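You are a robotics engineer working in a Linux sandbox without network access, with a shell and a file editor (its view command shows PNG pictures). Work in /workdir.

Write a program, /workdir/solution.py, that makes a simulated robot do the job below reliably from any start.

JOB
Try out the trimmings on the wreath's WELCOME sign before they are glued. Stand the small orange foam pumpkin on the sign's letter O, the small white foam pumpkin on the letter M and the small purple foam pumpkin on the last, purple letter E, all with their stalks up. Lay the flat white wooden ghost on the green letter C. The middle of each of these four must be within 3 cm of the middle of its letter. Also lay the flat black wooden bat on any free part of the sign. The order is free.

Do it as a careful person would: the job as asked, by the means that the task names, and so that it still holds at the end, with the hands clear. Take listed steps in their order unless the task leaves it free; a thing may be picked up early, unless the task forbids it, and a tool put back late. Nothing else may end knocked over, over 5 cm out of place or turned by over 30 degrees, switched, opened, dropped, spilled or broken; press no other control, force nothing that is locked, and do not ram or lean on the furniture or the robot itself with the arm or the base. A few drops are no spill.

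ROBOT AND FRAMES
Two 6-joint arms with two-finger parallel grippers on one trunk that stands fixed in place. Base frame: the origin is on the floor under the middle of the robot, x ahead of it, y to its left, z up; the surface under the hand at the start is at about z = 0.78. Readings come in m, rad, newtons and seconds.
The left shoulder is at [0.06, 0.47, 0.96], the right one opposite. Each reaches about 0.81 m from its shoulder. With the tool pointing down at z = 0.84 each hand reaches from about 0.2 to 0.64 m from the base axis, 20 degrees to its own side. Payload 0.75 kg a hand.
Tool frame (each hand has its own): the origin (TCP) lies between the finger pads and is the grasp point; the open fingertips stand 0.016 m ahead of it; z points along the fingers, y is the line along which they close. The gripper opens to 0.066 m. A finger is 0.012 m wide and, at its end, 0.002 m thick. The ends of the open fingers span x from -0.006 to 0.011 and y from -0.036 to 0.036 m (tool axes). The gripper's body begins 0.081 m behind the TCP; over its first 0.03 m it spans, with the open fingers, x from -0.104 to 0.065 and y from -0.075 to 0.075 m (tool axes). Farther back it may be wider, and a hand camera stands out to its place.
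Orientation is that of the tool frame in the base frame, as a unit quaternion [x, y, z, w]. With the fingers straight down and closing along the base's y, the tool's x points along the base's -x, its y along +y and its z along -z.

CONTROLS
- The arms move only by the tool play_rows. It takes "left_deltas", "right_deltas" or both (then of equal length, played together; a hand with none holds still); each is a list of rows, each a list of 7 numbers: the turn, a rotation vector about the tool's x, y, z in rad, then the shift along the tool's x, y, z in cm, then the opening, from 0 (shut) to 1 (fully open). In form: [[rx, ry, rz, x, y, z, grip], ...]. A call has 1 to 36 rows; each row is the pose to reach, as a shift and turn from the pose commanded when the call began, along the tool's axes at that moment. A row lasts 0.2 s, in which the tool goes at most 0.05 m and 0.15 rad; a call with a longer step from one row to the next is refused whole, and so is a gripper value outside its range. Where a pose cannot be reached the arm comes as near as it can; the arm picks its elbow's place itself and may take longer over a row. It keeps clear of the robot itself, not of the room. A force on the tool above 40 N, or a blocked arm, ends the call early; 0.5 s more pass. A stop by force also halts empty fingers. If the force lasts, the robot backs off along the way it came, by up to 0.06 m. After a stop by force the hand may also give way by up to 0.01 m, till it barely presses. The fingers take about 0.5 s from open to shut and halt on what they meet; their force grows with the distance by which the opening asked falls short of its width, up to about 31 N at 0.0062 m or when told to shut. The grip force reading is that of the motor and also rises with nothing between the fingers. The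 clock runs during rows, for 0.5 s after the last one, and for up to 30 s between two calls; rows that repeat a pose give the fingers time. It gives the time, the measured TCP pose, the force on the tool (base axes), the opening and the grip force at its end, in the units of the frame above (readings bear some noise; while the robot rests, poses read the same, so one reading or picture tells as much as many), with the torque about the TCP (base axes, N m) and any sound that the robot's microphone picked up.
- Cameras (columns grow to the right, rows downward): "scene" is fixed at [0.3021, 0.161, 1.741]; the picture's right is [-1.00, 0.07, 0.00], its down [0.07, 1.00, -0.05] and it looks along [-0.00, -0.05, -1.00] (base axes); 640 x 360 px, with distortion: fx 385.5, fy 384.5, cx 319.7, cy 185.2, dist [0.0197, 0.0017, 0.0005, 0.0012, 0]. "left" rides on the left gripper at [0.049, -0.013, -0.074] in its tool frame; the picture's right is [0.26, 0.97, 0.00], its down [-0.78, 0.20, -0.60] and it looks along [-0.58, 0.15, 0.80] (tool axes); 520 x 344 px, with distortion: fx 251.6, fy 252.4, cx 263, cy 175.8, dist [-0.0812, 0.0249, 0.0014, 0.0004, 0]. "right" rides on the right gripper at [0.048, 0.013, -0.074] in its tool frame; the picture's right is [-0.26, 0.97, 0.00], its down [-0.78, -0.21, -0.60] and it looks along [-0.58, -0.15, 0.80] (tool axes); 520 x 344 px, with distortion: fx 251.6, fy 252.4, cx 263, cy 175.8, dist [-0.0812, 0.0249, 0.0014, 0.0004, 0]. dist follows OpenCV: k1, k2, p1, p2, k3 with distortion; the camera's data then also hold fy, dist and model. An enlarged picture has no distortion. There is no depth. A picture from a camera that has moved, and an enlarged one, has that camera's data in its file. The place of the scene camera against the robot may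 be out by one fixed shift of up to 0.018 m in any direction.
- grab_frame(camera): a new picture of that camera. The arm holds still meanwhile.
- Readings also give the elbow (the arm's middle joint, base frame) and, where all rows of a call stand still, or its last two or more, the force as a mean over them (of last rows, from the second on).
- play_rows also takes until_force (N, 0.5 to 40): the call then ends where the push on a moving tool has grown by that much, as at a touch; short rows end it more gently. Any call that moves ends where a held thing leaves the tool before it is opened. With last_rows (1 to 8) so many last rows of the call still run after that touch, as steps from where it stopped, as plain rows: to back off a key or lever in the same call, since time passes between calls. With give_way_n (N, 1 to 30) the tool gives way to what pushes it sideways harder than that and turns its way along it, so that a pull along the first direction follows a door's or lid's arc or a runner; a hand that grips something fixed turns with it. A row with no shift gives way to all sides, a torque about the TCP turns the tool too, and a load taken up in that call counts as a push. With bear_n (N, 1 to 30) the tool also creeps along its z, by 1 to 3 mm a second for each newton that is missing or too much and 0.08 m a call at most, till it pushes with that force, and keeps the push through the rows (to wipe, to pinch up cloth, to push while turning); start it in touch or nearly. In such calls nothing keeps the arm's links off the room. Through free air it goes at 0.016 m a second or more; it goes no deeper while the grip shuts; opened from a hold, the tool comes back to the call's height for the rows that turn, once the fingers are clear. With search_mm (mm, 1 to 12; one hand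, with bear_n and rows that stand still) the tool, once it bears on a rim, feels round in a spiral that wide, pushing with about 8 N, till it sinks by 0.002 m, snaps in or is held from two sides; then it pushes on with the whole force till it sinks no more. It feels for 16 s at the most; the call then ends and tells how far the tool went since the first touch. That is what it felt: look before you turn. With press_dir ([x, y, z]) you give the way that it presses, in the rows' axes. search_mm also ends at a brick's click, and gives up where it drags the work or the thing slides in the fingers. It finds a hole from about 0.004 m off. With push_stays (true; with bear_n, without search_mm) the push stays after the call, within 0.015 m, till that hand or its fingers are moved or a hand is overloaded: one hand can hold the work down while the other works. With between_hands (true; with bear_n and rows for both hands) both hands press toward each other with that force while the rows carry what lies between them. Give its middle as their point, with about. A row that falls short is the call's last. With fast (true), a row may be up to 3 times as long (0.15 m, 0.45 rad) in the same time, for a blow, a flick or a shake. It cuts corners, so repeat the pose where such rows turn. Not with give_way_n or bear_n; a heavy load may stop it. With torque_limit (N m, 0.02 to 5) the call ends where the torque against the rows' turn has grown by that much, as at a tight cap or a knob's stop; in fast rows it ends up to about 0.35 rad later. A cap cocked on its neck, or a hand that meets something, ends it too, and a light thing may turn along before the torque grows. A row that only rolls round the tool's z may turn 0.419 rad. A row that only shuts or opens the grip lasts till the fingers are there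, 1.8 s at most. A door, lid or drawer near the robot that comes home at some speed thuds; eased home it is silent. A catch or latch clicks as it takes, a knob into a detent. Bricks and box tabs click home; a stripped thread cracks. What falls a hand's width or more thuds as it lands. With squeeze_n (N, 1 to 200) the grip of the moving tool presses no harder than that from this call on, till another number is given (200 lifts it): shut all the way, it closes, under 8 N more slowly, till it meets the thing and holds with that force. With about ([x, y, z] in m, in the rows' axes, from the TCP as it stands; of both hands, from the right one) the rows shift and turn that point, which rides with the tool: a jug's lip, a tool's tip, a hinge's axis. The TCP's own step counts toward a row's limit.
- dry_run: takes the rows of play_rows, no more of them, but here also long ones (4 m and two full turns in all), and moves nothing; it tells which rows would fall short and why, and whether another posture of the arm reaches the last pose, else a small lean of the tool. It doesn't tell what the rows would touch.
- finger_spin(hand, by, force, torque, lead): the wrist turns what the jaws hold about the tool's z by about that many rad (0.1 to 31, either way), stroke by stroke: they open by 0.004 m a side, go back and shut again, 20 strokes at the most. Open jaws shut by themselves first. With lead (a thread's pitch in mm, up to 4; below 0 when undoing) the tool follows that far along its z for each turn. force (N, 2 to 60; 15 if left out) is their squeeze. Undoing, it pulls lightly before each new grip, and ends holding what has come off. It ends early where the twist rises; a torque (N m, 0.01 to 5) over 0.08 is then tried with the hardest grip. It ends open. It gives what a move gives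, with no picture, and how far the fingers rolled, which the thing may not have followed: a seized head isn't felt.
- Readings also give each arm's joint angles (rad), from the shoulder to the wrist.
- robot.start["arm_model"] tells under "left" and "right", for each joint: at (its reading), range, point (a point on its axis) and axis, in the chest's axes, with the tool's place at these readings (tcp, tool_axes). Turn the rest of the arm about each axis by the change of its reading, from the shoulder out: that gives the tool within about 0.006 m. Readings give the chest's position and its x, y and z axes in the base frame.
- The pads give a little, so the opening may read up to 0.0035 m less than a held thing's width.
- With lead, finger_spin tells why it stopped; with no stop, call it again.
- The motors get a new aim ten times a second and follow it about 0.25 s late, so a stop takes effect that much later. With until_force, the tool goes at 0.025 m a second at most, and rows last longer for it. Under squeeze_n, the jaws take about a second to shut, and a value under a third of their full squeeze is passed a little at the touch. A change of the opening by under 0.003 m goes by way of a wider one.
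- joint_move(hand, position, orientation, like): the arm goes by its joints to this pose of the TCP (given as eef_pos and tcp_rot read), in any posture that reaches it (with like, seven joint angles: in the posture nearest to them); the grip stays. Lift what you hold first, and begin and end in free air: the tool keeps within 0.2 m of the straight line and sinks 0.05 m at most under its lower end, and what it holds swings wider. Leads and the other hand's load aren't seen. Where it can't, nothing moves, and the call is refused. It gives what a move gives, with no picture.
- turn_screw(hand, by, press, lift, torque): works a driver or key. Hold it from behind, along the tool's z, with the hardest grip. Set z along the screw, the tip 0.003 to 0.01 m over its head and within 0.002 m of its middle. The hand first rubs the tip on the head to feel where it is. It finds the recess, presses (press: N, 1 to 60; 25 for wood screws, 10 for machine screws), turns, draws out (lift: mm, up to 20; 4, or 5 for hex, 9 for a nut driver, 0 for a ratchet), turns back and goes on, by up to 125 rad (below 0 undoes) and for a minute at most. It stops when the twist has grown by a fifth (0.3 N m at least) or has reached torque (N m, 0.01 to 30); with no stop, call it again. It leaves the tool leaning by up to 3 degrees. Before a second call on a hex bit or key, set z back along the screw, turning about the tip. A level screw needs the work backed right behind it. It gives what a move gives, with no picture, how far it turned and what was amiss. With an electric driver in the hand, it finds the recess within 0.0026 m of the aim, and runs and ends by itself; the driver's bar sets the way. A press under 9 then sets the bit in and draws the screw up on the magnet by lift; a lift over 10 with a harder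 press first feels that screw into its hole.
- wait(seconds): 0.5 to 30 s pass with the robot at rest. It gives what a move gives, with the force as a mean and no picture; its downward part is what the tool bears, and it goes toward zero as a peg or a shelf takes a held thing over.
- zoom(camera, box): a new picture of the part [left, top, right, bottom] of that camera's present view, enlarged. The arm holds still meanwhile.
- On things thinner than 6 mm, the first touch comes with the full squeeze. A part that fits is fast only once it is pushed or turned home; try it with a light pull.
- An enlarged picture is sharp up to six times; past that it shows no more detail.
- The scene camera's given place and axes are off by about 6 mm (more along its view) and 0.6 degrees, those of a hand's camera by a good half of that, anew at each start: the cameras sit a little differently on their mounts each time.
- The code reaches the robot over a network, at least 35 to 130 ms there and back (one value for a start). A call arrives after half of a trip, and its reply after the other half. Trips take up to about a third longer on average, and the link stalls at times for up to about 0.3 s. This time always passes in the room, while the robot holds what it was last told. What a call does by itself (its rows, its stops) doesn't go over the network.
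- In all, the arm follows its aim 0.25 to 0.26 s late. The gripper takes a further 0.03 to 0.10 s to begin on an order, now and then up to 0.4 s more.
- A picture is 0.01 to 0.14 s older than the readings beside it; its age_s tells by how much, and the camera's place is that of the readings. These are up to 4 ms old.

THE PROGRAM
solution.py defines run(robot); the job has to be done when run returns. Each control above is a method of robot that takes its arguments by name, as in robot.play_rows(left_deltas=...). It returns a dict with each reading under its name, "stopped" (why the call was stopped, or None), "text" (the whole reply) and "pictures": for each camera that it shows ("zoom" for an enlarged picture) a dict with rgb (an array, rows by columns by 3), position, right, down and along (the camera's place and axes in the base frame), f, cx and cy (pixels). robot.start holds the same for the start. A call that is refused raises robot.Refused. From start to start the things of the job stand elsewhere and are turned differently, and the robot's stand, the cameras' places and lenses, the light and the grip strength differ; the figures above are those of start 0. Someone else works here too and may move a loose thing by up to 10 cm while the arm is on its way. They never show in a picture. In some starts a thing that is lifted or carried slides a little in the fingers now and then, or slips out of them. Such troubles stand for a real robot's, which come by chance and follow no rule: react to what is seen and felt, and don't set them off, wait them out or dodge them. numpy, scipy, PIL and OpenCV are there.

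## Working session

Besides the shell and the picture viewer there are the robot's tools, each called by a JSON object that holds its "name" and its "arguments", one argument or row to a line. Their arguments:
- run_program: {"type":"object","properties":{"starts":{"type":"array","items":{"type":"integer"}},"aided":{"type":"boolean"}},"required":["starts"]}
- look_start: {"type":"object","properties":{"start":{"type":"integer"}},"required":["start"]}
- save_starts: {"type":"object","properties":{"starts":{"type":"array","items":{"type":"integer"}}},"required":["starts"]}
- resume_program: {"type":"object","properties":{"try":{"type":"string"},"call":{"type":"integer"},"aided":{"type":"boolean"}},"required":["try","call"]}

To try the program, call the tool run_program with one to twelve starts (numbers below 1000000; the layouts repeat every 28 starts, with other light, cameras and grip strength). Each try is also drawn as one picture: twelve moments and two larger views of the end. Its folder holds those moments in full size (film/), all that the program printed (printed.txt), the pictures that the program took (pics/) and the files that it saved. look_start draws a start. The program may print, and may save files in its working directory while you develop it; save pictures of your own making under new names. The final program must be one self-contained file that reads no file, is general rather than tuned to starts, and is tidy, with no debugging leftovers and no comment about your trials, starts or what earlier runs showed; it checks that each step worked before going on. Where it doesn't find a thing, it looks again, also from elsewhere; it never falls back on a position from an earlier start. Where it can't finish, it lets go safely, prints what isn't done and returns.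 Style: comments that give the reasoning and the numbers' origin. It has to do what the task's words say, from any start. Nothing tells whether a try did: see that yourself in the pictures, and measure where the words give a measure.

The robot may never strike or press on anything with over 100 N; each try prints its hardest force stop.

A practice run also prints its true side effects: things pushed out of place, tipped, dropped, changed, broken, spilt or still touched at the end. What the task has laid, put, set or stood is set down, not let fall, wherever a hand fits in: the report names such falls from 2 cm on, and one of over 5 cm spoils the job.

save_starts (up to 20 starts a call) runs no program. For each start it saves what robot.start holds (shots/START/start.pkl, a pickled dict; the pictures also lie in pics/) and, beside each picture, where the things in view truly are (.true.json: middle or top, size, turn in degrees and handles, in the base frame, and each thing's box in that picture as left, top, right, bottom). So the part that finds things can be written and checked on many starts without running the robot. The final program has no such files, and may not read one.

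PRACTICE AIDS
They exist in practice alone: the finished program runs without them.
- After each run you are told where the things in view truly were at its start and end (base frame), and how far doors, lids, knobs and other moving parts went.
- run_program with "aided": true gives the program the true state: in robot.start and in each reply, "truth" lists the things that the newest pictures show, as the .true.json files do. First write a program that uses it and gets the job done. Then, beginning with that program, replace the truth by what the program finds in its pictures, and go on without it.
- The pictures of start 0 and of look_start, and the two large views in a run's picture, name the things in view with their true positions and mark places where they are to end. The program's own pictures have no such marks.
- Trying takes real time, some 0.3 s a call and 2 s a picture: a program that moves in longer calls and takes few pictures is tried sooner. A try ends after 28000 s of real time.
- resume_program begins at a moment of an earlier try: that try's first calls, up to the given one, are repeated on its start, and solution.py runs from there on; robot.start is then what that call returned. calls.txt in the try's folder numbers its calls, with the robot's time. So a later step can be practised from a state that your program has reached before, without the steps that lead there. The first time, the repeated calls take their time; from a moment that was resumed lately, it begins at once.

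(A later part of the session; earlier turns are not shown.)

View /workdir/m1.png

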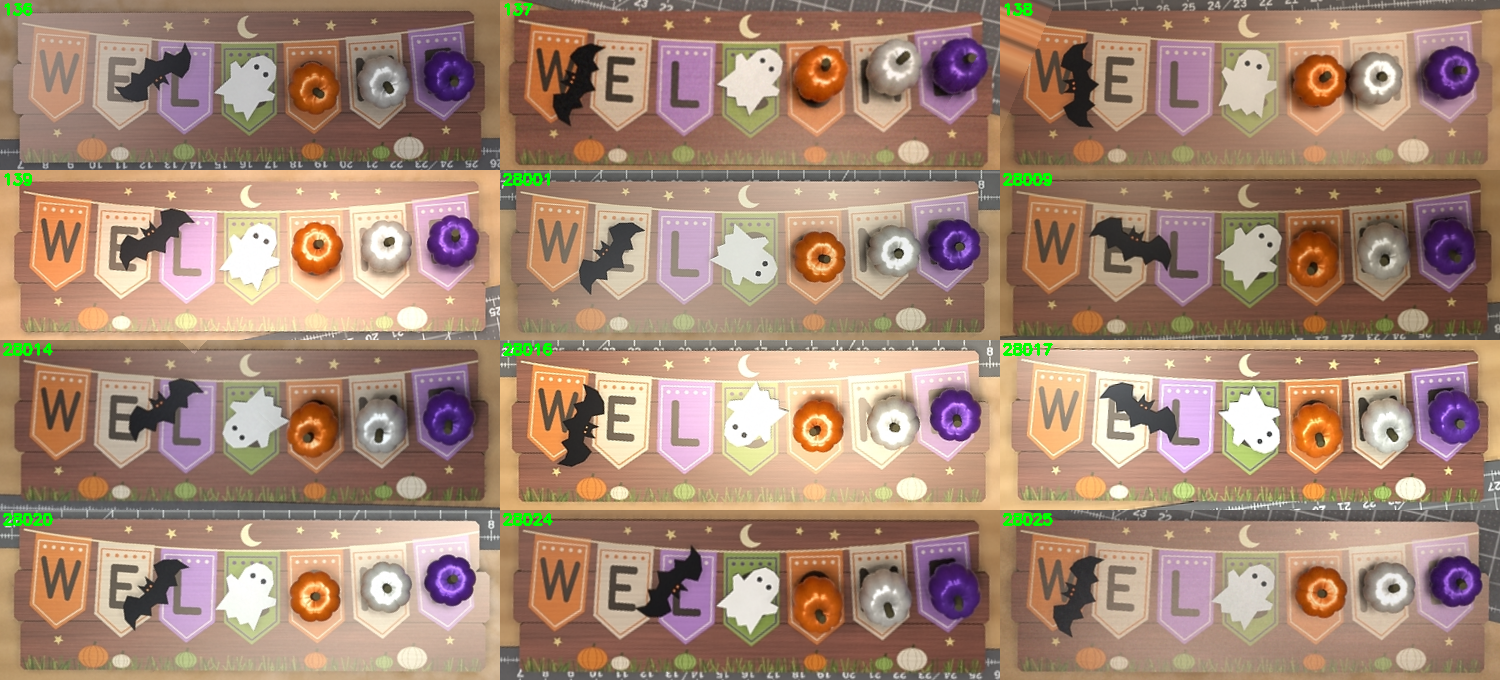

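View /workdir/m.png

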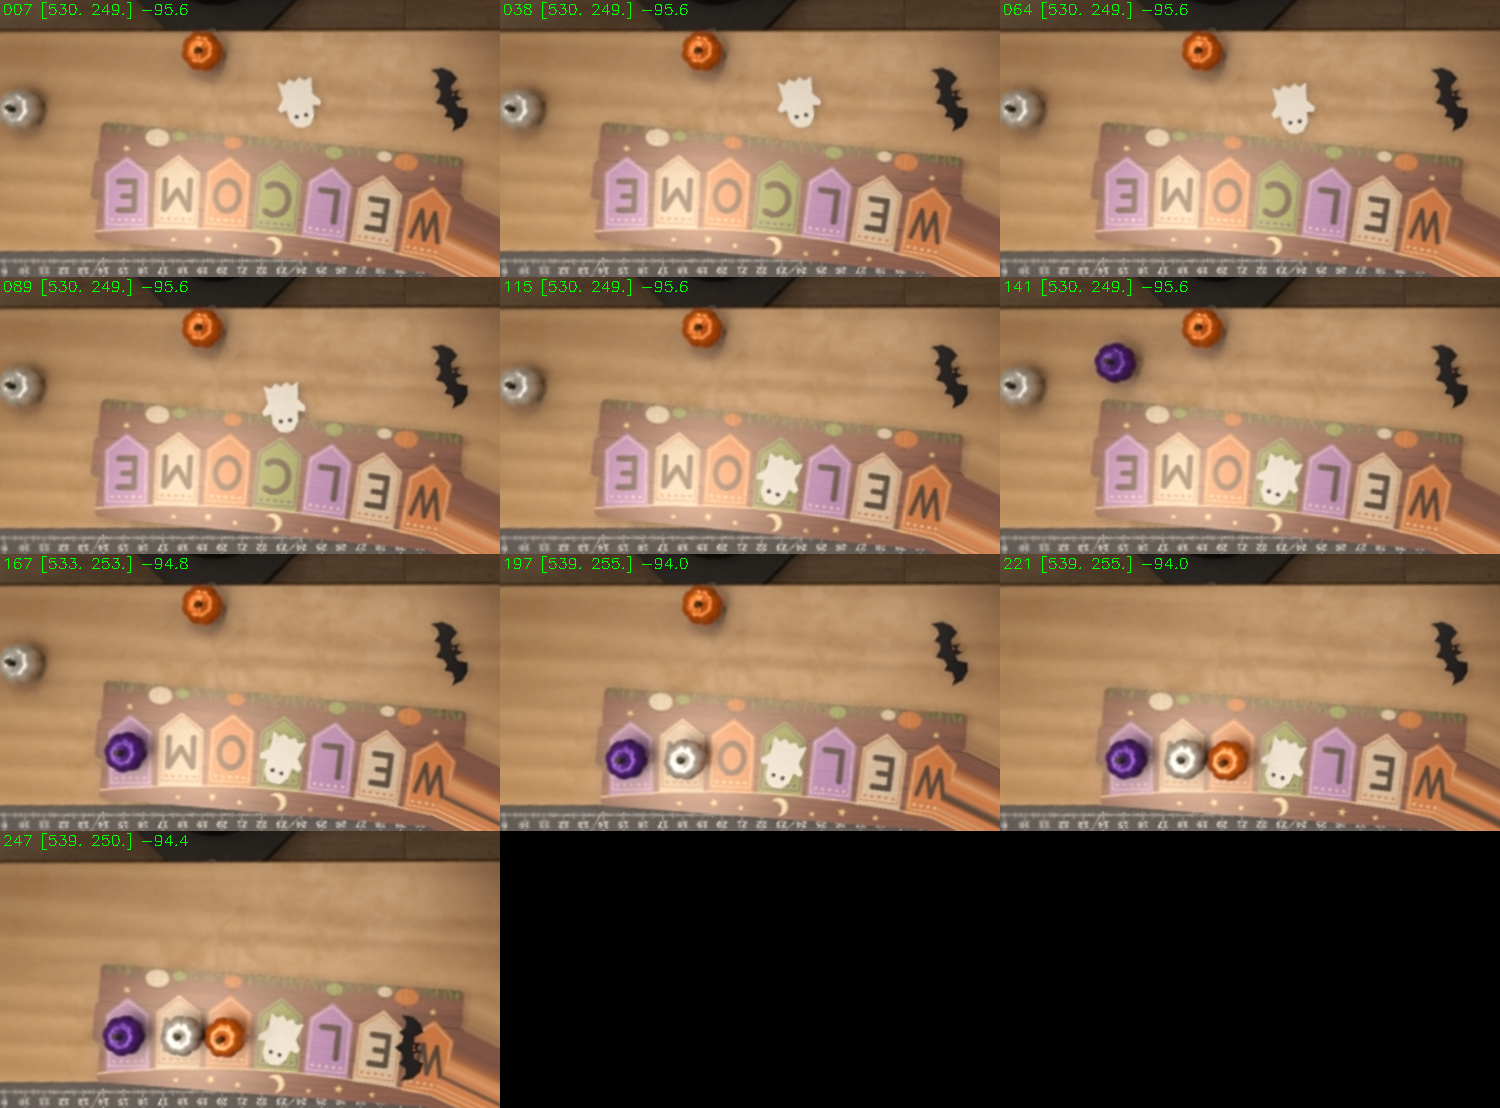

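```bash
cd /workdir && md5sum solution.py dev/final_v1.py && wc -l dev/p*.py && cat dev/p3_job.py
```

```text
7023d6cf51983b6d2c9a45d591c1fa09  solution.py
7023d6cf51983b6d2c9a45d591c1fa09  dev/final_v1.py
  396 dev/p1_see.py
  310 dev/p2_arm.py
  601 dev/p3_job.py
   57 dev/p4_debug.py
   26 dev/pinchfind.py
   38 dev/plan28.py
   36 dev/profile_fit.py
 1464 total


# ---------------------------------------------------------------------------
# Planning. Costs weigh awkwardness: 1 is a slight drawback, 10 a likely collision.
# ---------------------------------------------------------------------------

# Pinches of the flat things between opposite sides of their outlines, the surest first:
# the middle in mm, the closing direction in degrees and the width in mm. Each has its mirror
# image too. Those at the ends serve where a thing lies against the edge of the sign.
PINCHES = {
    "ghost": [((0, -17), 0, 41),        # waist
              ((7, 12), -38, 46),       # crown and arm
              ((0, 16), 0, 33),         # head
              ((24, -12), 85, 39)],     # arm and hem
    "bat": [((0, 0), 90, 36),           # ears and tail
            ((20, 2), 90, 32),          # wing
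            ((30, -4), 42, 27)],        # wing tip
}
HOVER = 0.07                    # backed off this far, the fingertips are clear of any stalk
DECK_FRONT, DECK_TOP = 0.174, 0.834     # of the plate that carries the arms
# A hand that points straight down cannot reach the far letters. With a pumpkin it keeps
# one lean from pick to place, so that the stalk stays up. On a flat thing, tips that lean
# by over 10 degrees find no hold: it is taken upright and put down with one edge first.
LEANS = np.arange(0, 41, 5) * DEG
PINCH_LEANS, TILTS = LEANS[:2], LEANS[:6]
YAWS = np.arange(-180, 180, 10) * DEG
DETOUR = 2                      # the cost of handling a thing twice


@dataclass
class Grasp:
    """A way for an arm to take a thing."""
    arm: Arm
    thing: Thing
    aim: np.ndarray
    width: float

    @property
    def opening(self):
        """Leaves 7 mm a side for errors of aim, or more round a pumpkin."""
        return self.width + 0.014 if self.thing.name in PINCHES else FULL_OPENING

    def load(self, yaw, lean):
        """The held thing's footprint, its middle first, from the TCP of a hand turned so."""
        foot = lifted(np.vstack([self.thing.xy, self.thing.rim()]), self.thing.floor)
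        if self.thing.name in PUMPKINS:     # round enough to be the same at any tilt
            lean = self.aim[4]
        return (foot - self.aim[:3]) @ tool_axes(*self.aim[3:]) @ tool_axes(yaw, lean).T

    def tips(self):
        """The places of the opened fingertips' corners."""
        points = hand_points(self.opening)
        return (self.aim[:3] + points[points[:, 2] > 0.015] @ tool_axes(*self.aim[3:]).T)[:, :2]

    def leans(self):
        """The leans with which the thing can be put down."""
        if self.thing.name in PINCHES:
            return self.aim[4] + TILTS
        if not self.thing.tilt:
            return [self.aim[4]]
        # Leaning on raises a stalk that points ahead, straightening up one that points back.
        # The whole range of leans takes a tipped pumpkin from one of its rests to the next.
        return [LEANS[-1] if np.cos(self.thing.yaw - self.aim[3]) > 0 else LEANS[0]]

    def parked_at(self, place):
        """The thing as it will be once it is put down on the table with this aim."""
        return replace(self.thing, xy=place[:2] + self.load(*place[3:])[0, :2],
                       yaw=self.thing.yaw + place[3] - self.aim[3], tilt=0, floor=TABLE)

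    def resembles(self, other):
        return (self.arm is other.arm and length(self.aim[:2] - other.aim[:2]) < 0.015
                and abs(wrapped(self.aim[3] - other.aim[3])) < 20 * DEG)


def grasps(arm, thing, lean):
    """All ways to take the thing with this lean, each with its own cost."""
    if thing.name in PUMPKINS:
        for yaw in YAWS:
            # The tips reach 13 mm past the widest girth and stay 7 mm off the floor.
            middle = np.r_[thing.xy, thing.floor + PUMPKIN_MIDDLE]
            tcp = middle - tool_axes(yaw, lean) @ [0.003, 0, 0.003]
            grasp = Grasp(arm, thing, arm.aim_at(tcp, yaw, lean), 2 * PUMPKIN_RADIUS)
            needed = turned([min(thing.tilt, LEANS[-1]), 0], thing.yaw - yaw)
            yield 6 * length(needed - [grasp.leans()[0] - lean, 0]), grasp
        return
    for rank, ((x, y), direction, width) in enumerate(PINCHES[thing.name]):
        for side, quarter in product((1, -1), (-90, 90)):
            yaw = thing.yaw + (side * direction + quarter) * DEG
            axes, middle = tool_axes(yaw, lean), thing.to_world([side * x / 1000, y / 1000])
            # The very tips hold it, their lowest corners on the floor.
            tcp = np.r_[middle - (axes @ [0.004, 0, 0.015])[:2],
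                        thing.floor - (axes @ TIP_CORNER)[2]]
            yield rank + 5 * lean, Grasp(arm, thing, arm.aim_at(tcp, yaw, lean), width / 1000)


def hand_points(opening):
    """Points on the hand in the tool frame. From its tip a finger grows to 55 by 26 mm
    within 60 mm; behind the fingers come the rail, the camera and the body."""
    points = [(x, side * (opening / 2 + y), 0.016 - 0.06 * t)
              for t in np.linspace(0, 1, 7) for side in (-1, 1)
              for x in (-0.005 - 0.024 * t, 0.002, 0.010 + 0.016 * t)
              for y in (0, 0.003 + 0.023 * t)]
    points += [(x, y, -0.081) for x in (-0.03, 0.02) for y in (-0.075, 0.075)]
    points += [(x, y, z) for x, z in ((0.06, -0.066), (-0.104, -0.081)) for y in (-0.025, 0.025)]
    return np.array(points)


def wrist_bend(wrist, twist, lean):
    """The least angle between forearm and hand as the hand comes to lean, for wrists at these
    places from the shoulder. Where the two line up, the wrist's rolls spin out of control."""
    stretch = length(wrist)
    forearm = np.arcsin(np.minimum(stretch / ARM_LENGTH, 1)) + np.arcsin(wrist[:, 2] / stretch)
    nearest = np.clip(forearm * np.cos(twist), 0, lean)
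    return np.hypot(forearm - nearest * np.cos(twist), nearest * np.sin(twist))


def backed_off(aim, distance):
    return aim - np.r_[distance * tool_axes(*aim[3:])[:, 2], 0, 0]


def crowding(gap, wanted):
    """A cost that is nothing with the wanted room and 10 at a touch."""
    return 10 * np.maximum(0, 1 - gap / wanted) ** 2


def cheapest(options):
    return min(options, key=lambda option: option[0])


@dataclass
class Surroundings:
    """All that the move of one trimming has to respect, and the plans made from it."""
    sign: Thing
    others: list        # the other trimmings
    edge: float         # the x of the table's near edge
    failed: list        # grasps of this trimming that have come to nothing

    def clearance(self, points):
        """For each set of points, its least distance from the other trimmings."""
        gap = np.ones(points.shape[:-1])
        for thing in self.others:
            if thing.name in PUMPKINS:      # with its stalk, a pumpkin about fills a ball
                middle = np.r_[thing.xy, thing.floor + 0.021]
                gap = np.minimum(gap, length(points - middle) - PUMPKIN_RADIUS - 0.002)
            else:                           # a flat thing only hinders what is as low as itself
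                low = points[..., 2] < thing.floor + PLY
                gap = np.minimum(gap, np.where(low, -thing.inset(points[..., :2]), 1))
        return gap.min(axis=-1)

    def floor_room(self, points, floor):
        """How far points lie within the sign's face, or within the bare table."""
        inset = self.sign.inset(points)
        return inset if floor == SIGN_FACE else np.minimum(-inset, points[..., 0] - self.edge)

    def free_room(self, rims, floor):
        """How far each rim keeps from the floor's edges and from the other trimmings."""
        rooms = [self.floor_room(rims, floor)] + [-other.inset(rims) for other in self.others]
        return np.min(rooms, axis=(0, -1))

    def hand_cost(self, grasp, tcps, yaw, lean):
        """How awkward it is to have the opened hand at each of these places."""
        arm, axes = grasp.arm, tool_axes(yaw, lean)
        twist = wrapped(yaw - arm.heading(tcps[:, :2]))
        wrist = tcps + [0, 0, HOVER / 2] - HAND_LENGTH * axes[:, 2] - arm.shoulder()
        hand = tcps[:, None] + hand_points(grasp.opening) @ axes.T
        # The robot keeps its fingers off the deck as if they were fully open.
        wide = tcps[:, None] + hand_points(FULL_OPENING) @ axes.T - arm.errors[SHIFT]
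        off_deck = np.maximum(wide[..., 0] - DECK_FRONT, wide[..., 2] - DECK_TOP).min(axis=-1)
        bend = wrist_bend(wrist - [0, 0, HOVER / 2], twist, lean)
        cost = (0.3 * twist ** 2 + crowding(self.clearance(hand), 0.018) + crowding(off_deck, 0.02)
                + crowding(REACH - length(wrist), 0.035) + crowding(bend, 15 * DEG))
        # Nearer than 0.16 m the hand meets the arm's own base; the wrist rolls 135 degrees
        # either way with room to spare.
        possible = ((length(wrist) < REACH) & (length(wrist[:, :2]) > 0.16)
                    & (np.abs(twist) < 135 * DEG))
        return np.where(possible, cost, np.inf)

    def plan_pick(self, arm, thing, lean, like=None):
        """The cost of the best grasp with this lean, by preference one like `like`, and it."""
        options = []
        for cost, grasp in grasps(arm, thing, lean):
            cost += self.hand_cost(grasp, grasp.aim[None, :3], *grasp.aim[3:])[0]
            cost += sum(grasp.resembles(other) + 0.5 * (other.arm is arm) for other in self.failed)
            if like:
                cost += abs(grasp.aim[3] - like.aim[3]) + 3 * (not grasp.resembles(like))
            if thing.name in PINCHES:
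                # With one tip on the sign and one beside it, a pinch passes over the thing.
                room = self.floor_room(grasp.tips(), thing.floor).min()
                cost += np.interp(room, [-0.015, 0, 0.006], [8, 6, 0])
            options.append((cost, grasp))
        return cheapest(options)

    def plan_place(self, grasp, relay):
        """The cost and aim for putting the thing down: on its letter or a free part of the
        sign, or, if the arm `relay` is to take it on, on the table in front of the sign."""
        name, floor = grasp.thing.name, TABLE if relay else SIGN_FACE
        if relay:
            spots = grid([(self.edge + 0.03, -0.3), (self.sign.xy[0] - 0.07, 0.3)], 0.02)
        elif name in GOALS:
            spots = self.sign.to_world(GOALS[name])
        else:
            spots = self.sign.to_world(grid([(-0.2, -0.03), (0.201, 0.031)], 0.015))
        spots, options = spots.reshape(-1, 2), [(np.inf, None)]
        for yaw, lean in product(YAWS, grasp.leans()) if len(spots) else ():
            load = grasp.load(yaw, lean)
            tcps = lifted(spots - load[0, :2], floor - load[:, 2].min())
            room = self.free_room(tcps[:, None, :2] + load[:, :2], floor)
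            # The letters are so close together that a neighbour's box may just be touched.
            cost = crowding(room, 0.03) if len(spots) > 1 else crowding(room + 0.01, 0.015)
            cost += self.hand_cost(grasp, tcps, yaw, lean)
            cost += 0.1 * abs(wrapped(yaw - grasp.aim[3]))
            # What is let go with one edge down must not drop far with its middle.
            cost += crowding(0.025 - (load[0, 2] - load[:, 2].min()), 0.021)
            if relay:                       # 0.5 m is an easy reach with any lean
                cost += 10 * np.abs(length(spots - relay.shoulder()[:2]) - 0.5)
            options.append((cost.min(), grasp.arm.aim_at(tcps[cost.argmin()], yaw, lean)))
        return cheapest(options)

    def plan_trip(self, arm, thing, relay):
        """The cost, grasp and place of the best way for one arm to move the thing."""
        options = [(np.inf, None, None)]
        for lean in PINCH_LEANS if thing.name in PINCHES else LEANS:
            pick_cost, grasp = self.plan_pick(arm, thing, lean)
            pick_cost += 0 if thing.tilt else 2 * lean + crowding(45 * DEG - lean, 22 * DEG)
            if pick_cost < cheapest(options)[0]:
                place_cost, place = self.plan_place(grasp, relay)
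                options.append((pick_cost + place_cost, grasp, place))
        return cheapest(options)

    def plan_move(self, arms, thing):
        """The cost, the grasp and the relay arm (or None) for a thing's next move. A stop on
        the table serves to change hands, and to set a tipped pumpkin upright."""
        options = [(np.inf, None, None)]
        for relay, arm in product(arms if thing.tilt else (None, *arms), arms):
            if relay and cheapest(options)[0] < DETOUR:
                break
            cost, grasp, place = self.plan_trip(arm, thing, relay)
            if relay and grasp:
                cost += DETOUR + self.plan_trip(relay, grasp.parked_at(place), None)[0]
            options.append((cost, grasp, relay))
        return cheapest(options)

    def plan_carry(self, grasp, start, place):
        """Aims from start to above place. The load keeps low and off the table's edge, so
        that it comes to no harm if it slips. So it goes round the pumpkins, and over them
        only where there is no way round."""
        hand, options = hand_points(grasp.width), []
        parts = np.linspace(0, 1, 25)[:, None]
        line = start + parts * (place - start)
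        loads = np.array([grasp.load(*aim[3:]) for aim in line])
        points = np.concatenate([loads, [hand @ tool_axes(*aim[3:]).T for aim in line]], axis=1)
        shifts = grid(around(np.zeros(2), 0.121), 0.03).reshape(-1, 2)
        for (height, cost), shift in product(((0.03, 0), (0.075, 5)), shifts):
            way = line.copy()
            way[:, :2] += (1 - abs(2 * parts - 1)) * shift
            way[:, 2] = TABLE + height - loads[..., 2].min(axis=1)
            tight = crowding(self.clearance(way[:, None, :3] + points), 0.02)
            # The ends are as tight as they must be; the way between can be chosen.
            cost += tight[1:-1].max() + tight.mean() - max(tight[0], tight[-1])
            cost += length(np.diff(way[:, :2], axis=0)).sum()
            cost += 0.3 * crowding(way[:, 0] - self.edge, 0.05).mean()
            # The wreath lies 0.1 m and more beyond the middle of the sign.
            cost += 100 * max(0, way[12, 0] - max(start[0], place[0], self.sign.xy[0]) - 0.07)
            cost += 100 * length(grasp.arm.within_reach(way[12]) - way[12])
            options.append((cost, way[::12]))
        return cheapest(options)[1]


# ---------------------------------------------------------------------------
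# The job
# ---------------------------------------------------------------------------

# Halfway between what a trimming scores and what look-alikes on the table score.
LEAST_SCORE = {"ghost": 0.7, "bat": 0.7, **dict.fromkeys(PUMPKINS, 0.85)}
NEAR_ENOUGH = 0.016             # of the 30 mm allowed, the rest is left for errors of sight
< truncated lines 287-298 >
...rms = Arm(robot, "left"), Arm(robot, "right")
        self.sign = None
        self.bare_sign = None           # the first survey, and the sign's place in it
        self.things = {}                # the trimmings found in this round
        self.expected = {}              # where each was last seen or put down
        self.edge = None
        self.failed = {name: [] for name in TRIMMINGS}
        self.tries = dict.fromkeys(TRIMMINGS, 0)

    def surroundings(self, name):
        others = [thing for thing in self.things.values() if thing.name != name]
        return Surroundings(self.sign, others, self.edge, self.failed[name])

    def overview(self):
        return View.of(self.robot.grab_frame(camera="scene")["pictures"]["scene"])

    def sharp_overview(self):
        """The scene picture at 1 mm a pixel, pieced together from enlargements."""
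        view = self.overview()
        gain = np.clip((view.position[2] - TABLE) / view.lens[0, 0] / 0.001, 1.5, 5)
        size = np.array(view.rgb.shape[1::-1])
        lens, large = np.diag([gain, gain, 1]) @ view.lens, tuple((size * gain).astype(int))
        maps = cv2.initUndistortRectifyMap(view.lens, view.dist, None, lens, large, cv2.CV_32FC1)
        rgb = cv2.remap(view.rgb, *maps, cv2.INTER_CUBIC, borderMode=cv2.BORDER_REPLICATE)
        # Tiles that overlap by 4 % cover the middle of the work area.
        middle = grid([(0.2, -0.5), (0.66, 0.56)], 0.03).reshape(-1, 2)
        pixels = view.project(lifted(middle, TABLE))
        pixels = pixels[((pixels > 0) & (pixels < size)).all(axis=1)]
        tile = size / gain
        for index in np.unique((pixels - pixels.min(axis=0)) // (0.96 * tile), axis=0):
            corner = np.clip(pixels.min(axis=0) + (0.96 * index - 0.02) * tile, 0, size - tile)
            box = np.r_[corner, corner + tile].astype(int).tolist()
            part = View.of(self.robot.zoom(camera="scene", box=box)["pictures"]["zoom"])
            cv2.warpAffine(part.rgb, (lens @ np.linalg.inv(part.lens))[:2], large, rgb,
                           borderMode=cv2.BORDER_TRANSPARENT)
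        return replace(view, rgb=rgb, lens=lens, dist=np.zeros(5),
                       usable=np.ones(rgb.shape[:2], np.uint8))

    def is_decoy(self, view, thing):
        """Pumpkins are printed on the sign too, and the ghost's round head with its dark
        eyes looks much like the white one."""
        ghost = self.things.get("ghost")
        if thing.name == "white pumpkin" and ghost and length(thing.xy - ghost.xy) < 0.025:
            return True
        if self.sign.inset(thing.xy) < 0:
            return False
        spot = self.sign.to_own(thing.xy)
        debug("same", thing, sign_patch(view, self.sign, spot) @ sign_patch(*self.bare_sign, spot))
        return sign_patch(view, self.sign, spot) @ sign_patch(*self.bare_sign, spot) > 0.6

    def find(self, view, name, area):
        """Look for a trimming in a view, and note where it is."""
        expected = self.expected.get(name)

        def trust(thing):
            # At the expected place a match dulled by glare or shade will do. A tilt has to
            # match clearly better than none, as a letter's stroke can pass for a stalk.
            there = expected is not None and length(thing.xy - expected) < 0.012
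            return thing.score + 0.2 * there - 0.06 * (thing.tilt > 0)

        found = list(candidates(view, name, area, self.sign, expected, self.things.get(name)))
        best = max((thing for thing in found if not self.is_decoy(view, thing)),
                   key=trust, default=None)
        debug("find", view, name, area, dict(self.things, sign=self.sign), found, best)
        if not best or trust(best) < LEAST_SCORE[name]:
            return None
        self.things[name], self.expected[name] = best, best.xy
        return best

    def survey(self):
        """Park the arms, and find the sign in a new sharp overview."""
        for _ in range(3):
            self.clear_hands()
            view = self.sharp_overview()
            self.sign, self.things = find_sign(view, WORK_AREA), {}
            if self.sign:
                return view
        raise Setback("the sign is not to be seen")

    def search(self, name):
        """Look for a trimming with the hand cameras: where it was, then all over the table."""
        spots = [self.expected[name]] if name in self.expected else []
        # From 0.22 m up, the view between the fingers is a strip of about 0.25 by 0.1 m.
        spots += [np.array([x, y]) for y in np.arange(-0.55, 0.6, 0.1) for x in (0.28, 0.48)]
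        for spot in spots:
            arm, idle = self.arms if spot[1] > 0 else self.arms[::-1]
            idle.park()
            yaw = arm.heading(spot)
            back = min(0.07, length(spot - arm.shoulder()[:2]) - 0.2)
            arm.travel(np.r_[spot - turned([back, 0], yaw), TABLE + 0.22, yaw, 0], within=0.05)
            if self.find(arm.look(), name, around(spot, 0.2)):
                return
        raise Setback("it is not to be seen")

    def in_place(self, name):
        thing = self.things.get(name)
        if not thing or thing.tilt:
            return False
        if name in GOALS:
            return length(self.sign.to_own(thing.xy) - GOALS[name]) < NEAR_ENOUGH
        return self.surroundings(name).free_room(thing.rim(), SIGN_FACE) > 0

    def line_up(self, grasp):
        """Come down over the thing in two stages, with the hand camera keeping it in line;
        give the grasp as last seen. At 0.04 m the tips are still above a pumpkin's body."""
        arm, name, lean = grasp.arm, grasp.thing.name, grasp.aim[4]
        surroundings = self.surroundings(name)
        planned, _ = surroundings.plan_pick(arm, grasp.thing, lean, like=grasp)
        arm.travel(backed_off(grasp.aim, HOVER), within=0.005)
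        height = HOVER
        for _ in range(7):
            thing = self.find(arm.look(), name, around(grasp.thing.xy, 0.15))
            if not thing:
                raise Setback("it is no longer where it was")
            cost, grasp = surroundings.plan_pick(arm, thing, lean, like=grasp)
            if cost > planned + 8:
                raise Setback("it has to be taken another way")
            gap = backed_off(grasp.aim, height) - arm.aim()
            if length(gap[:3]) > 0.01 or abs(gap[3]) > 8 * DEG:
                height = HOVER
                arm.travel(backed_off(grasp.aim, height), within=0.005)
            elif height == HOVER:
                height, arm.opening = 0.04, grasp.opening
                arm.go(backed_off(grasp.aim, height), within=0.003, speed=0.08)
            else:
                return grasp
        raise Setback("it does not stay put")

    @staticmethod
    def come_down(grasp):
        """Lower the fingers to where they are to close."""
        arm, aim = grasp.arm, grasp.aim
        if grasp.thing.name in PINCHES:
            # Only tips that touch the floor catch a 3 mm edge.
            arm.go(backed_off(aim, 0.012), within=0.0025, speed=0.08)
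            arm.move(backed_off(aim, 0.002), speed=0.04)
            arm.touch_down(aim[2] - 0.006)
        else:
            arm.move(aim, speed=0.06)
        if arm.aim()[2] > aim[2] + 0.008:
            raise Setback("the fingers met something on the way down")

    def pick_up(self, grasp):
        """Close the fingers on the thing; give the grasp as it has turned out."""
        arm, aim = grasp.arm, grasp.aim
        self.come_down(grasp)
        # 12 N hardly dent the foam; tips on the floor also have its friction to overcome.
        arm.grip(0.0, squeeze_n=22 if grasp.thing.name in PINCHES else 12)
        debug("grip", arm, grasp.thing.name, aim)
        if not self.holds(grasp):
            raise Setback("the fingers missed it")
        # Across its girth a pumpkin reads 44 to 49 mm, from top to bottom less.
        upright = grasp.thing.name in PUMPKINS and not grasp.thing.tilt
        if upright and arm.read("gripper_width") < 0.0425:
            raise Setback("it rolled over in the fingers")
        return replace(grasp, aim=np.r_[aim[:2], arm.aim()[2], aim[3:]])

    @staticmethod
    def holds(grasp):
        """Fingers that have shut far past the thing's width hold a stalk or a tip at most."""
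        arm = grasp.arm
        return (arm.opening == 0 and "left the tool" not in arm.reading["text"]
                and 0.6 * grasp.width < arm.read("gripper_width") < grasp.width + 0.008)

    def carry(self, grasp, relay):
        """Bring the held thing to just above its place."""
        arm = grasp.arm
        for _ in range(3):
            surroundings = self.surroundings(grasp.thing.name)
            cost, place = surroundings.plan_place(grasp, relay)
            if not np.isfinite(cost):
                raise Setback("its place has got out of reach")
            arm.go(*surroundings.plan_carry(grasp, arm.aim(), place), within=0.004, speed=0.1)
            debug("grip", arm, grasp.thing.name, place)
            if not self.holds(grasp):
                raise Setback("it slipped out of the fingers")
            if not self.follow_sign():
                return

    def follow_sign(self):
        """Tell whether the sign has been moved; if so, note where it and its load now are.
        The arm hides only a part of it."""
        old, new = self.sign, find_sign(self.overview(), around(self.sign.xy, 0.36), radius=0.12)
        if not (new and has_moved(old, new)):
            return False
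        for thing in self.things.values():
            if thing.floor > TABLE:
                self.things[thing.name] = replace(thing, xy=new.to_world(old.to_own(thing.xy)),
                                                  yaw=thing.yaw + new.yaw - old.yaw)
        self.sign = new
        return True

    def set_down(self, grasp):
        """Lower the held thing onto what is below it."""
        arm, here = grasp.arm, grasp.arm.aim()
        load = here[:3] + grasp.load(*here[3:])
        self.expected[grasp.thing.name] = load[0, :2]
        floor = SIGN_FACE if self.sign.inset(load[:, :2]).max() > 0 else TABLE
        rest = here[2] + floor - load[:, 2].min()
        if grasp.thing.name in PINCHES:
            # Fingertips that opened while touching the sign would drag it along.
            arm.move(np.r_[here[:2], rest + 0.003, here[3:]], speed=0.05)
        else:
            # It may have slid down in the fingers, so the last of the way is felt for.
            arm.move(np.r_[here[:2], rest + 0.006, here[3:]], speed=0.05)
            arm.touch_down(rest - 0.006)

    def let_go(self, grasp):
        """Set down what the hand may hold, open the fingers and draw back."""
        arm = grasp.arm
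        try:
            if self.holds(grasp):
                self.set_down(grasp)
            else:                       # clear of the floor, the tips cannot catch on the sign
                arm.move(backed_off(arm.aim(), 0.008), speed=0.05)
        finally:
            arm.grip(grasp.opening)
            debug("grip", arm, grasp.thing.name, arm.aim())
            arm.go(arm.aim() + [0, 0, HOVER, 0, 0], within=0.03, speed=0.08)

    def fetch(self, grasp, relay):
        """Move one trimming. However that goes, the hand ends empty and above the things."""
        name = grasp.thing.name
        self.tries[name] += 1
        try:
            grasp = self.line_up(grasp)
            try:
                grasp = self.pick_up(grasp)
                self.carry(grasp, relay)
            finally:
                self.let_go(grasp)
        except Setback as setback:
            print(f"Fetching the {name}: {setback}")
            self.failed[name].append(grasp)

    def clear_hands(self):
        for arm in self.arms:
            for _ in range(3):
                try:
                    arm.park()
                    break
                except Setback as setback:
                    print(f"Parking the {arm.side} hand: {setback}")

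    def calibrate(self):
        """Fit both arms to a survey during which the sign has stayed put; give the next."""
        view = self.survey()
        self.bare_sign, self.edge = (view, self.sign), table_edge(view, self.sign)
        debug("edge", self.edge)
        for _ in range(3):
            sign, fitted = self.sign, True
            for arm in self.arms:
                try:
                    arm.calibrate(view, sign)
                except Setback as setback:
                    print(f"Calibrating the {arm.side} arm: {setback}")
                    fitted = False
                self.clear_hands()
            view = self.survey()
            if fitted and not has_moved(sign, self.sign):
                return view
        raise Setback("the arms cannot be fitted to the survey")

    def next_move(self, names):
        """The grasp and relay for the trimming whose turn it is, unless that one is hemmed
        in (a cost over 7) or has failed again and again."""
        best = np.inf, None, None
        for name in names:
            turn = 0.5 * TRIMMINGS.index(name) + max(0, self.tries[name] - 3)
            if turn < best[0]:
                cost, grasp, relay = self.surroundings(name).plan_move(self.arms, self.things[name])
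                debug("plan", name, cost, grasp and grasp.arm, grasp and grasp.aim, relay)
                best = cheapest([best, (turn + max(0, cost - 7), grasp, relay)])
        return best[1:]

    def take_stock(self, view):
        """Find the trimmings in the survey, and search for those that it does not show."""
        for name in TRIMMINGS:
            self.find(view, name, WORK_AREA)
        for name in TRIMMINGS:
            if name not in self.things and self.tries[name] < MOST_TRIES:
                try:
                    self.search(name)
                except Setback as setback:
                    print(f"Looking for the {name}: {setback}")
                    self.tries[name] += 3       # which allows for three searches in vain
                self.clear_hands()

    def work(self):
        """Go round by round till all is in place, or what is left is out of reach."""
        view = self.calibrate()
        while True:
            self.take_stock(view)
            wanted = [name for name in self.left_to_do() if self.tries[name] < MOST_TRIES]
            in_sight = [name for name in wanted if name in self.things]
            grasp, relay = self.next_move(in_sight)
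            if grasp:
                self.fetch(grasp, relay)
            elif in_sight == wanted:
                return
            view = self.survey()

    def left_to_do(self):
        return [name for name in TRIMMINGS if not self.in_place(name)]


def run(robot):
    job = Job(robot)
    try:
        job.work()
    except (Setback, robot.Refused) as trouble:
        print(f"Stopping: {trouble}")
        job.clear_hands()
    left = job.left_to_do()
    print("Not in place: " + ", ".join(left) if left else "All five trimmings are in place.")
```

```bash
cd /workdir && sed -n 278,312p dev/p3_job.py && cat dev/ed.py dev/final.sh && sed -n 1,60p dev/p1_see.py
```

```text
def has_moved(old, new):
    """Compare two sightings of the sign; up to 7 mm at its letters may be errors of sight."""
    return length(new.to_world(LETTERS) - old.to_world(LETTERS)).max() > 0.007


class Job:
    def __init__(self, robot):
        self.robot = robot
        self.arms = Arm(robot, "left"), Arm(robot, "right")
        self.sign = None
        self.bare_sign = None           # the first survey, and the sign's place in it
        self.things = {}                # the trimmings found in this round
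        self.expected = {}              # where each was last seen or put down
        self.edge = None
        self.failed = {name: [] for name in TRIMMINGS}
        self.tries = dict.fromkeys(TRIMMINGS, 0)

    def surroundings(self, name):
        others = [thing for thing in self.things.values() if thing.name != name]
        return Surroundings(self.sign, others, self.edge, self.failed[name])

    def overview(self):
        return View.of(self.robot.grab_frame(camera="scene")["pictures"]["scene"])

    def sharp_overview(self):
        """The scene picture at 1 mm a pixel, pieced together from enlargements."""
        view = self.overview()
        gain = np.clip((view.position[2] - TABLE) / view.lens[0, 0] / 0.001, 1.5, 5)
        size = np.array(view.rgb.shape[1::-1])
        lens, large = np.diag([gain, gain, 1]) @ view.lens, tuple((size * gain).astype(int))
        maps = cv2.initUndistortRectifyMap(view.lens, view.dist, None, lens, large, cv2.CV_32FC1)
        rgb = cv2.remap(view.rgb, *maps, cv2.INTER_CUBIC, borderMode=cv2.BORDER_REPLICATE)
        # Tiles that overlap by 4 % cover the middle of the work area.
        middle = grid([(0.2, -0.5), (0.66, 0.56)], 0.03).reshape(-1, 2)
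class Ed:
    def __init__(s,p): s.p=p; s.s=open(p).read()
    def rep(s,a,b):
        assert s.s.count(a)==1,(s.s.count(a),a)
        s.s=s.s.replace(a,b)
    def between(s,a,b,new):
        assert s.s.count(a)==1,(s.s.count(a),a)
        i=s.s.index(a); j=s.s.index(b,i); s.s=s.s[:i]+new+s.s[j:]
    def save(s): open(s.p,'w').write(s.s)
cd /workdir; cat dev/p1_see.py dev/p2_arm.py dev/p3_job.py | grep -v '^ *debug(' > solution.py; python3 -c "import solution"; grep -n debug solution.py; awk 'length>100{print FNR": "length}' solution.py; wc -l solution.py; md5sum solution.py
"""Set three foam pumpkins, a wooden ghost and a wooden bat on the WELCOME sign.

The work goes in rounds. With both arms parked the scene camera surveys the table;
one trimming that is not in its place is then fetched, and the next survey checks
the result. So a missed grip, a slip or a thing moved by someone else only costs
another round.

All places are kept as the scene camera sees them. Each arm is fitted to that frame
by matching its hand camera's pictures to the survey, which takes out the errors of
the camera mounts and of the joint readings together. Units are m, rad and N.
"""
from dataclasses import dataclass, replace
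from itertools import product

import cv2
import numpy as np
from scipy.optimize import least_squares
from scipy.spatial.transform import Rotation

DEG = np.pi / 180


def symmetric(right_half_mm):
    """A closed outline in metres from its right half in millimetres."""
    half = np.array(right_half_mm) / 1000
    return np.vstack([half, half[::-1] * [-1, 1]])


def turned(points, yaw):
    c, s = np.cos(yaw), np.sin(yaw)
    return np.asarray(points) @ np.array([[c, s], [-s, c]])


def wrapped(angle):
    return (angle + np.pi) % (2 * np.pi) - np.pi


def length(vectors):
    return np.linalg.norm(vectors, axis=-1)


# ---------------------------------------------------------------------------
# The things. Sizes and outlines are measured on enlarged views from above.
# ---------------------------------------------------------------------------

TABLE = 0.78
SIGN_FACE = TABLE + 0.004       # 3 mm board, one edge resting on the 2 mm cutting mat
WORK_AREA = np.array([[0.14, -0.66], [0.74, 0.66]])     # what the two hands can reach

SIGN_HALF = np.array([0.230, 0.075])    # of its shortest plank; own x runs from W to E
# The seven pennants of W, E, L, C, O, M, E hang from a sagging string.
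LETTERS = np.array([(0.0645 * k, 0.001 + 0.0015 * k * k) for k in range(-3, 4)])
PENNANT = symmetric([(28, 42), (28, -28), (0, -51)])
PENNANTS = [at + turned(PENNANT, 0.03 * (k - 3)) for k, at in enumerate(LETTERS)]
# How each pennant differs from the brown board in green, red/green and blue/green.
ORANGE, CREAM, PURPLE, GREEN = (1, 1, -1), (1, -1, 0), (1, 0, 1), (1, -1, -1)
PENNANT_TINTS = np.array([ORANGE, CREAM, PURPLE, GREEN, ORANGE, CREAM, PURPLE])

PLY = 0.003                     # thickness of ghost and bat
OUTLINES = {
```

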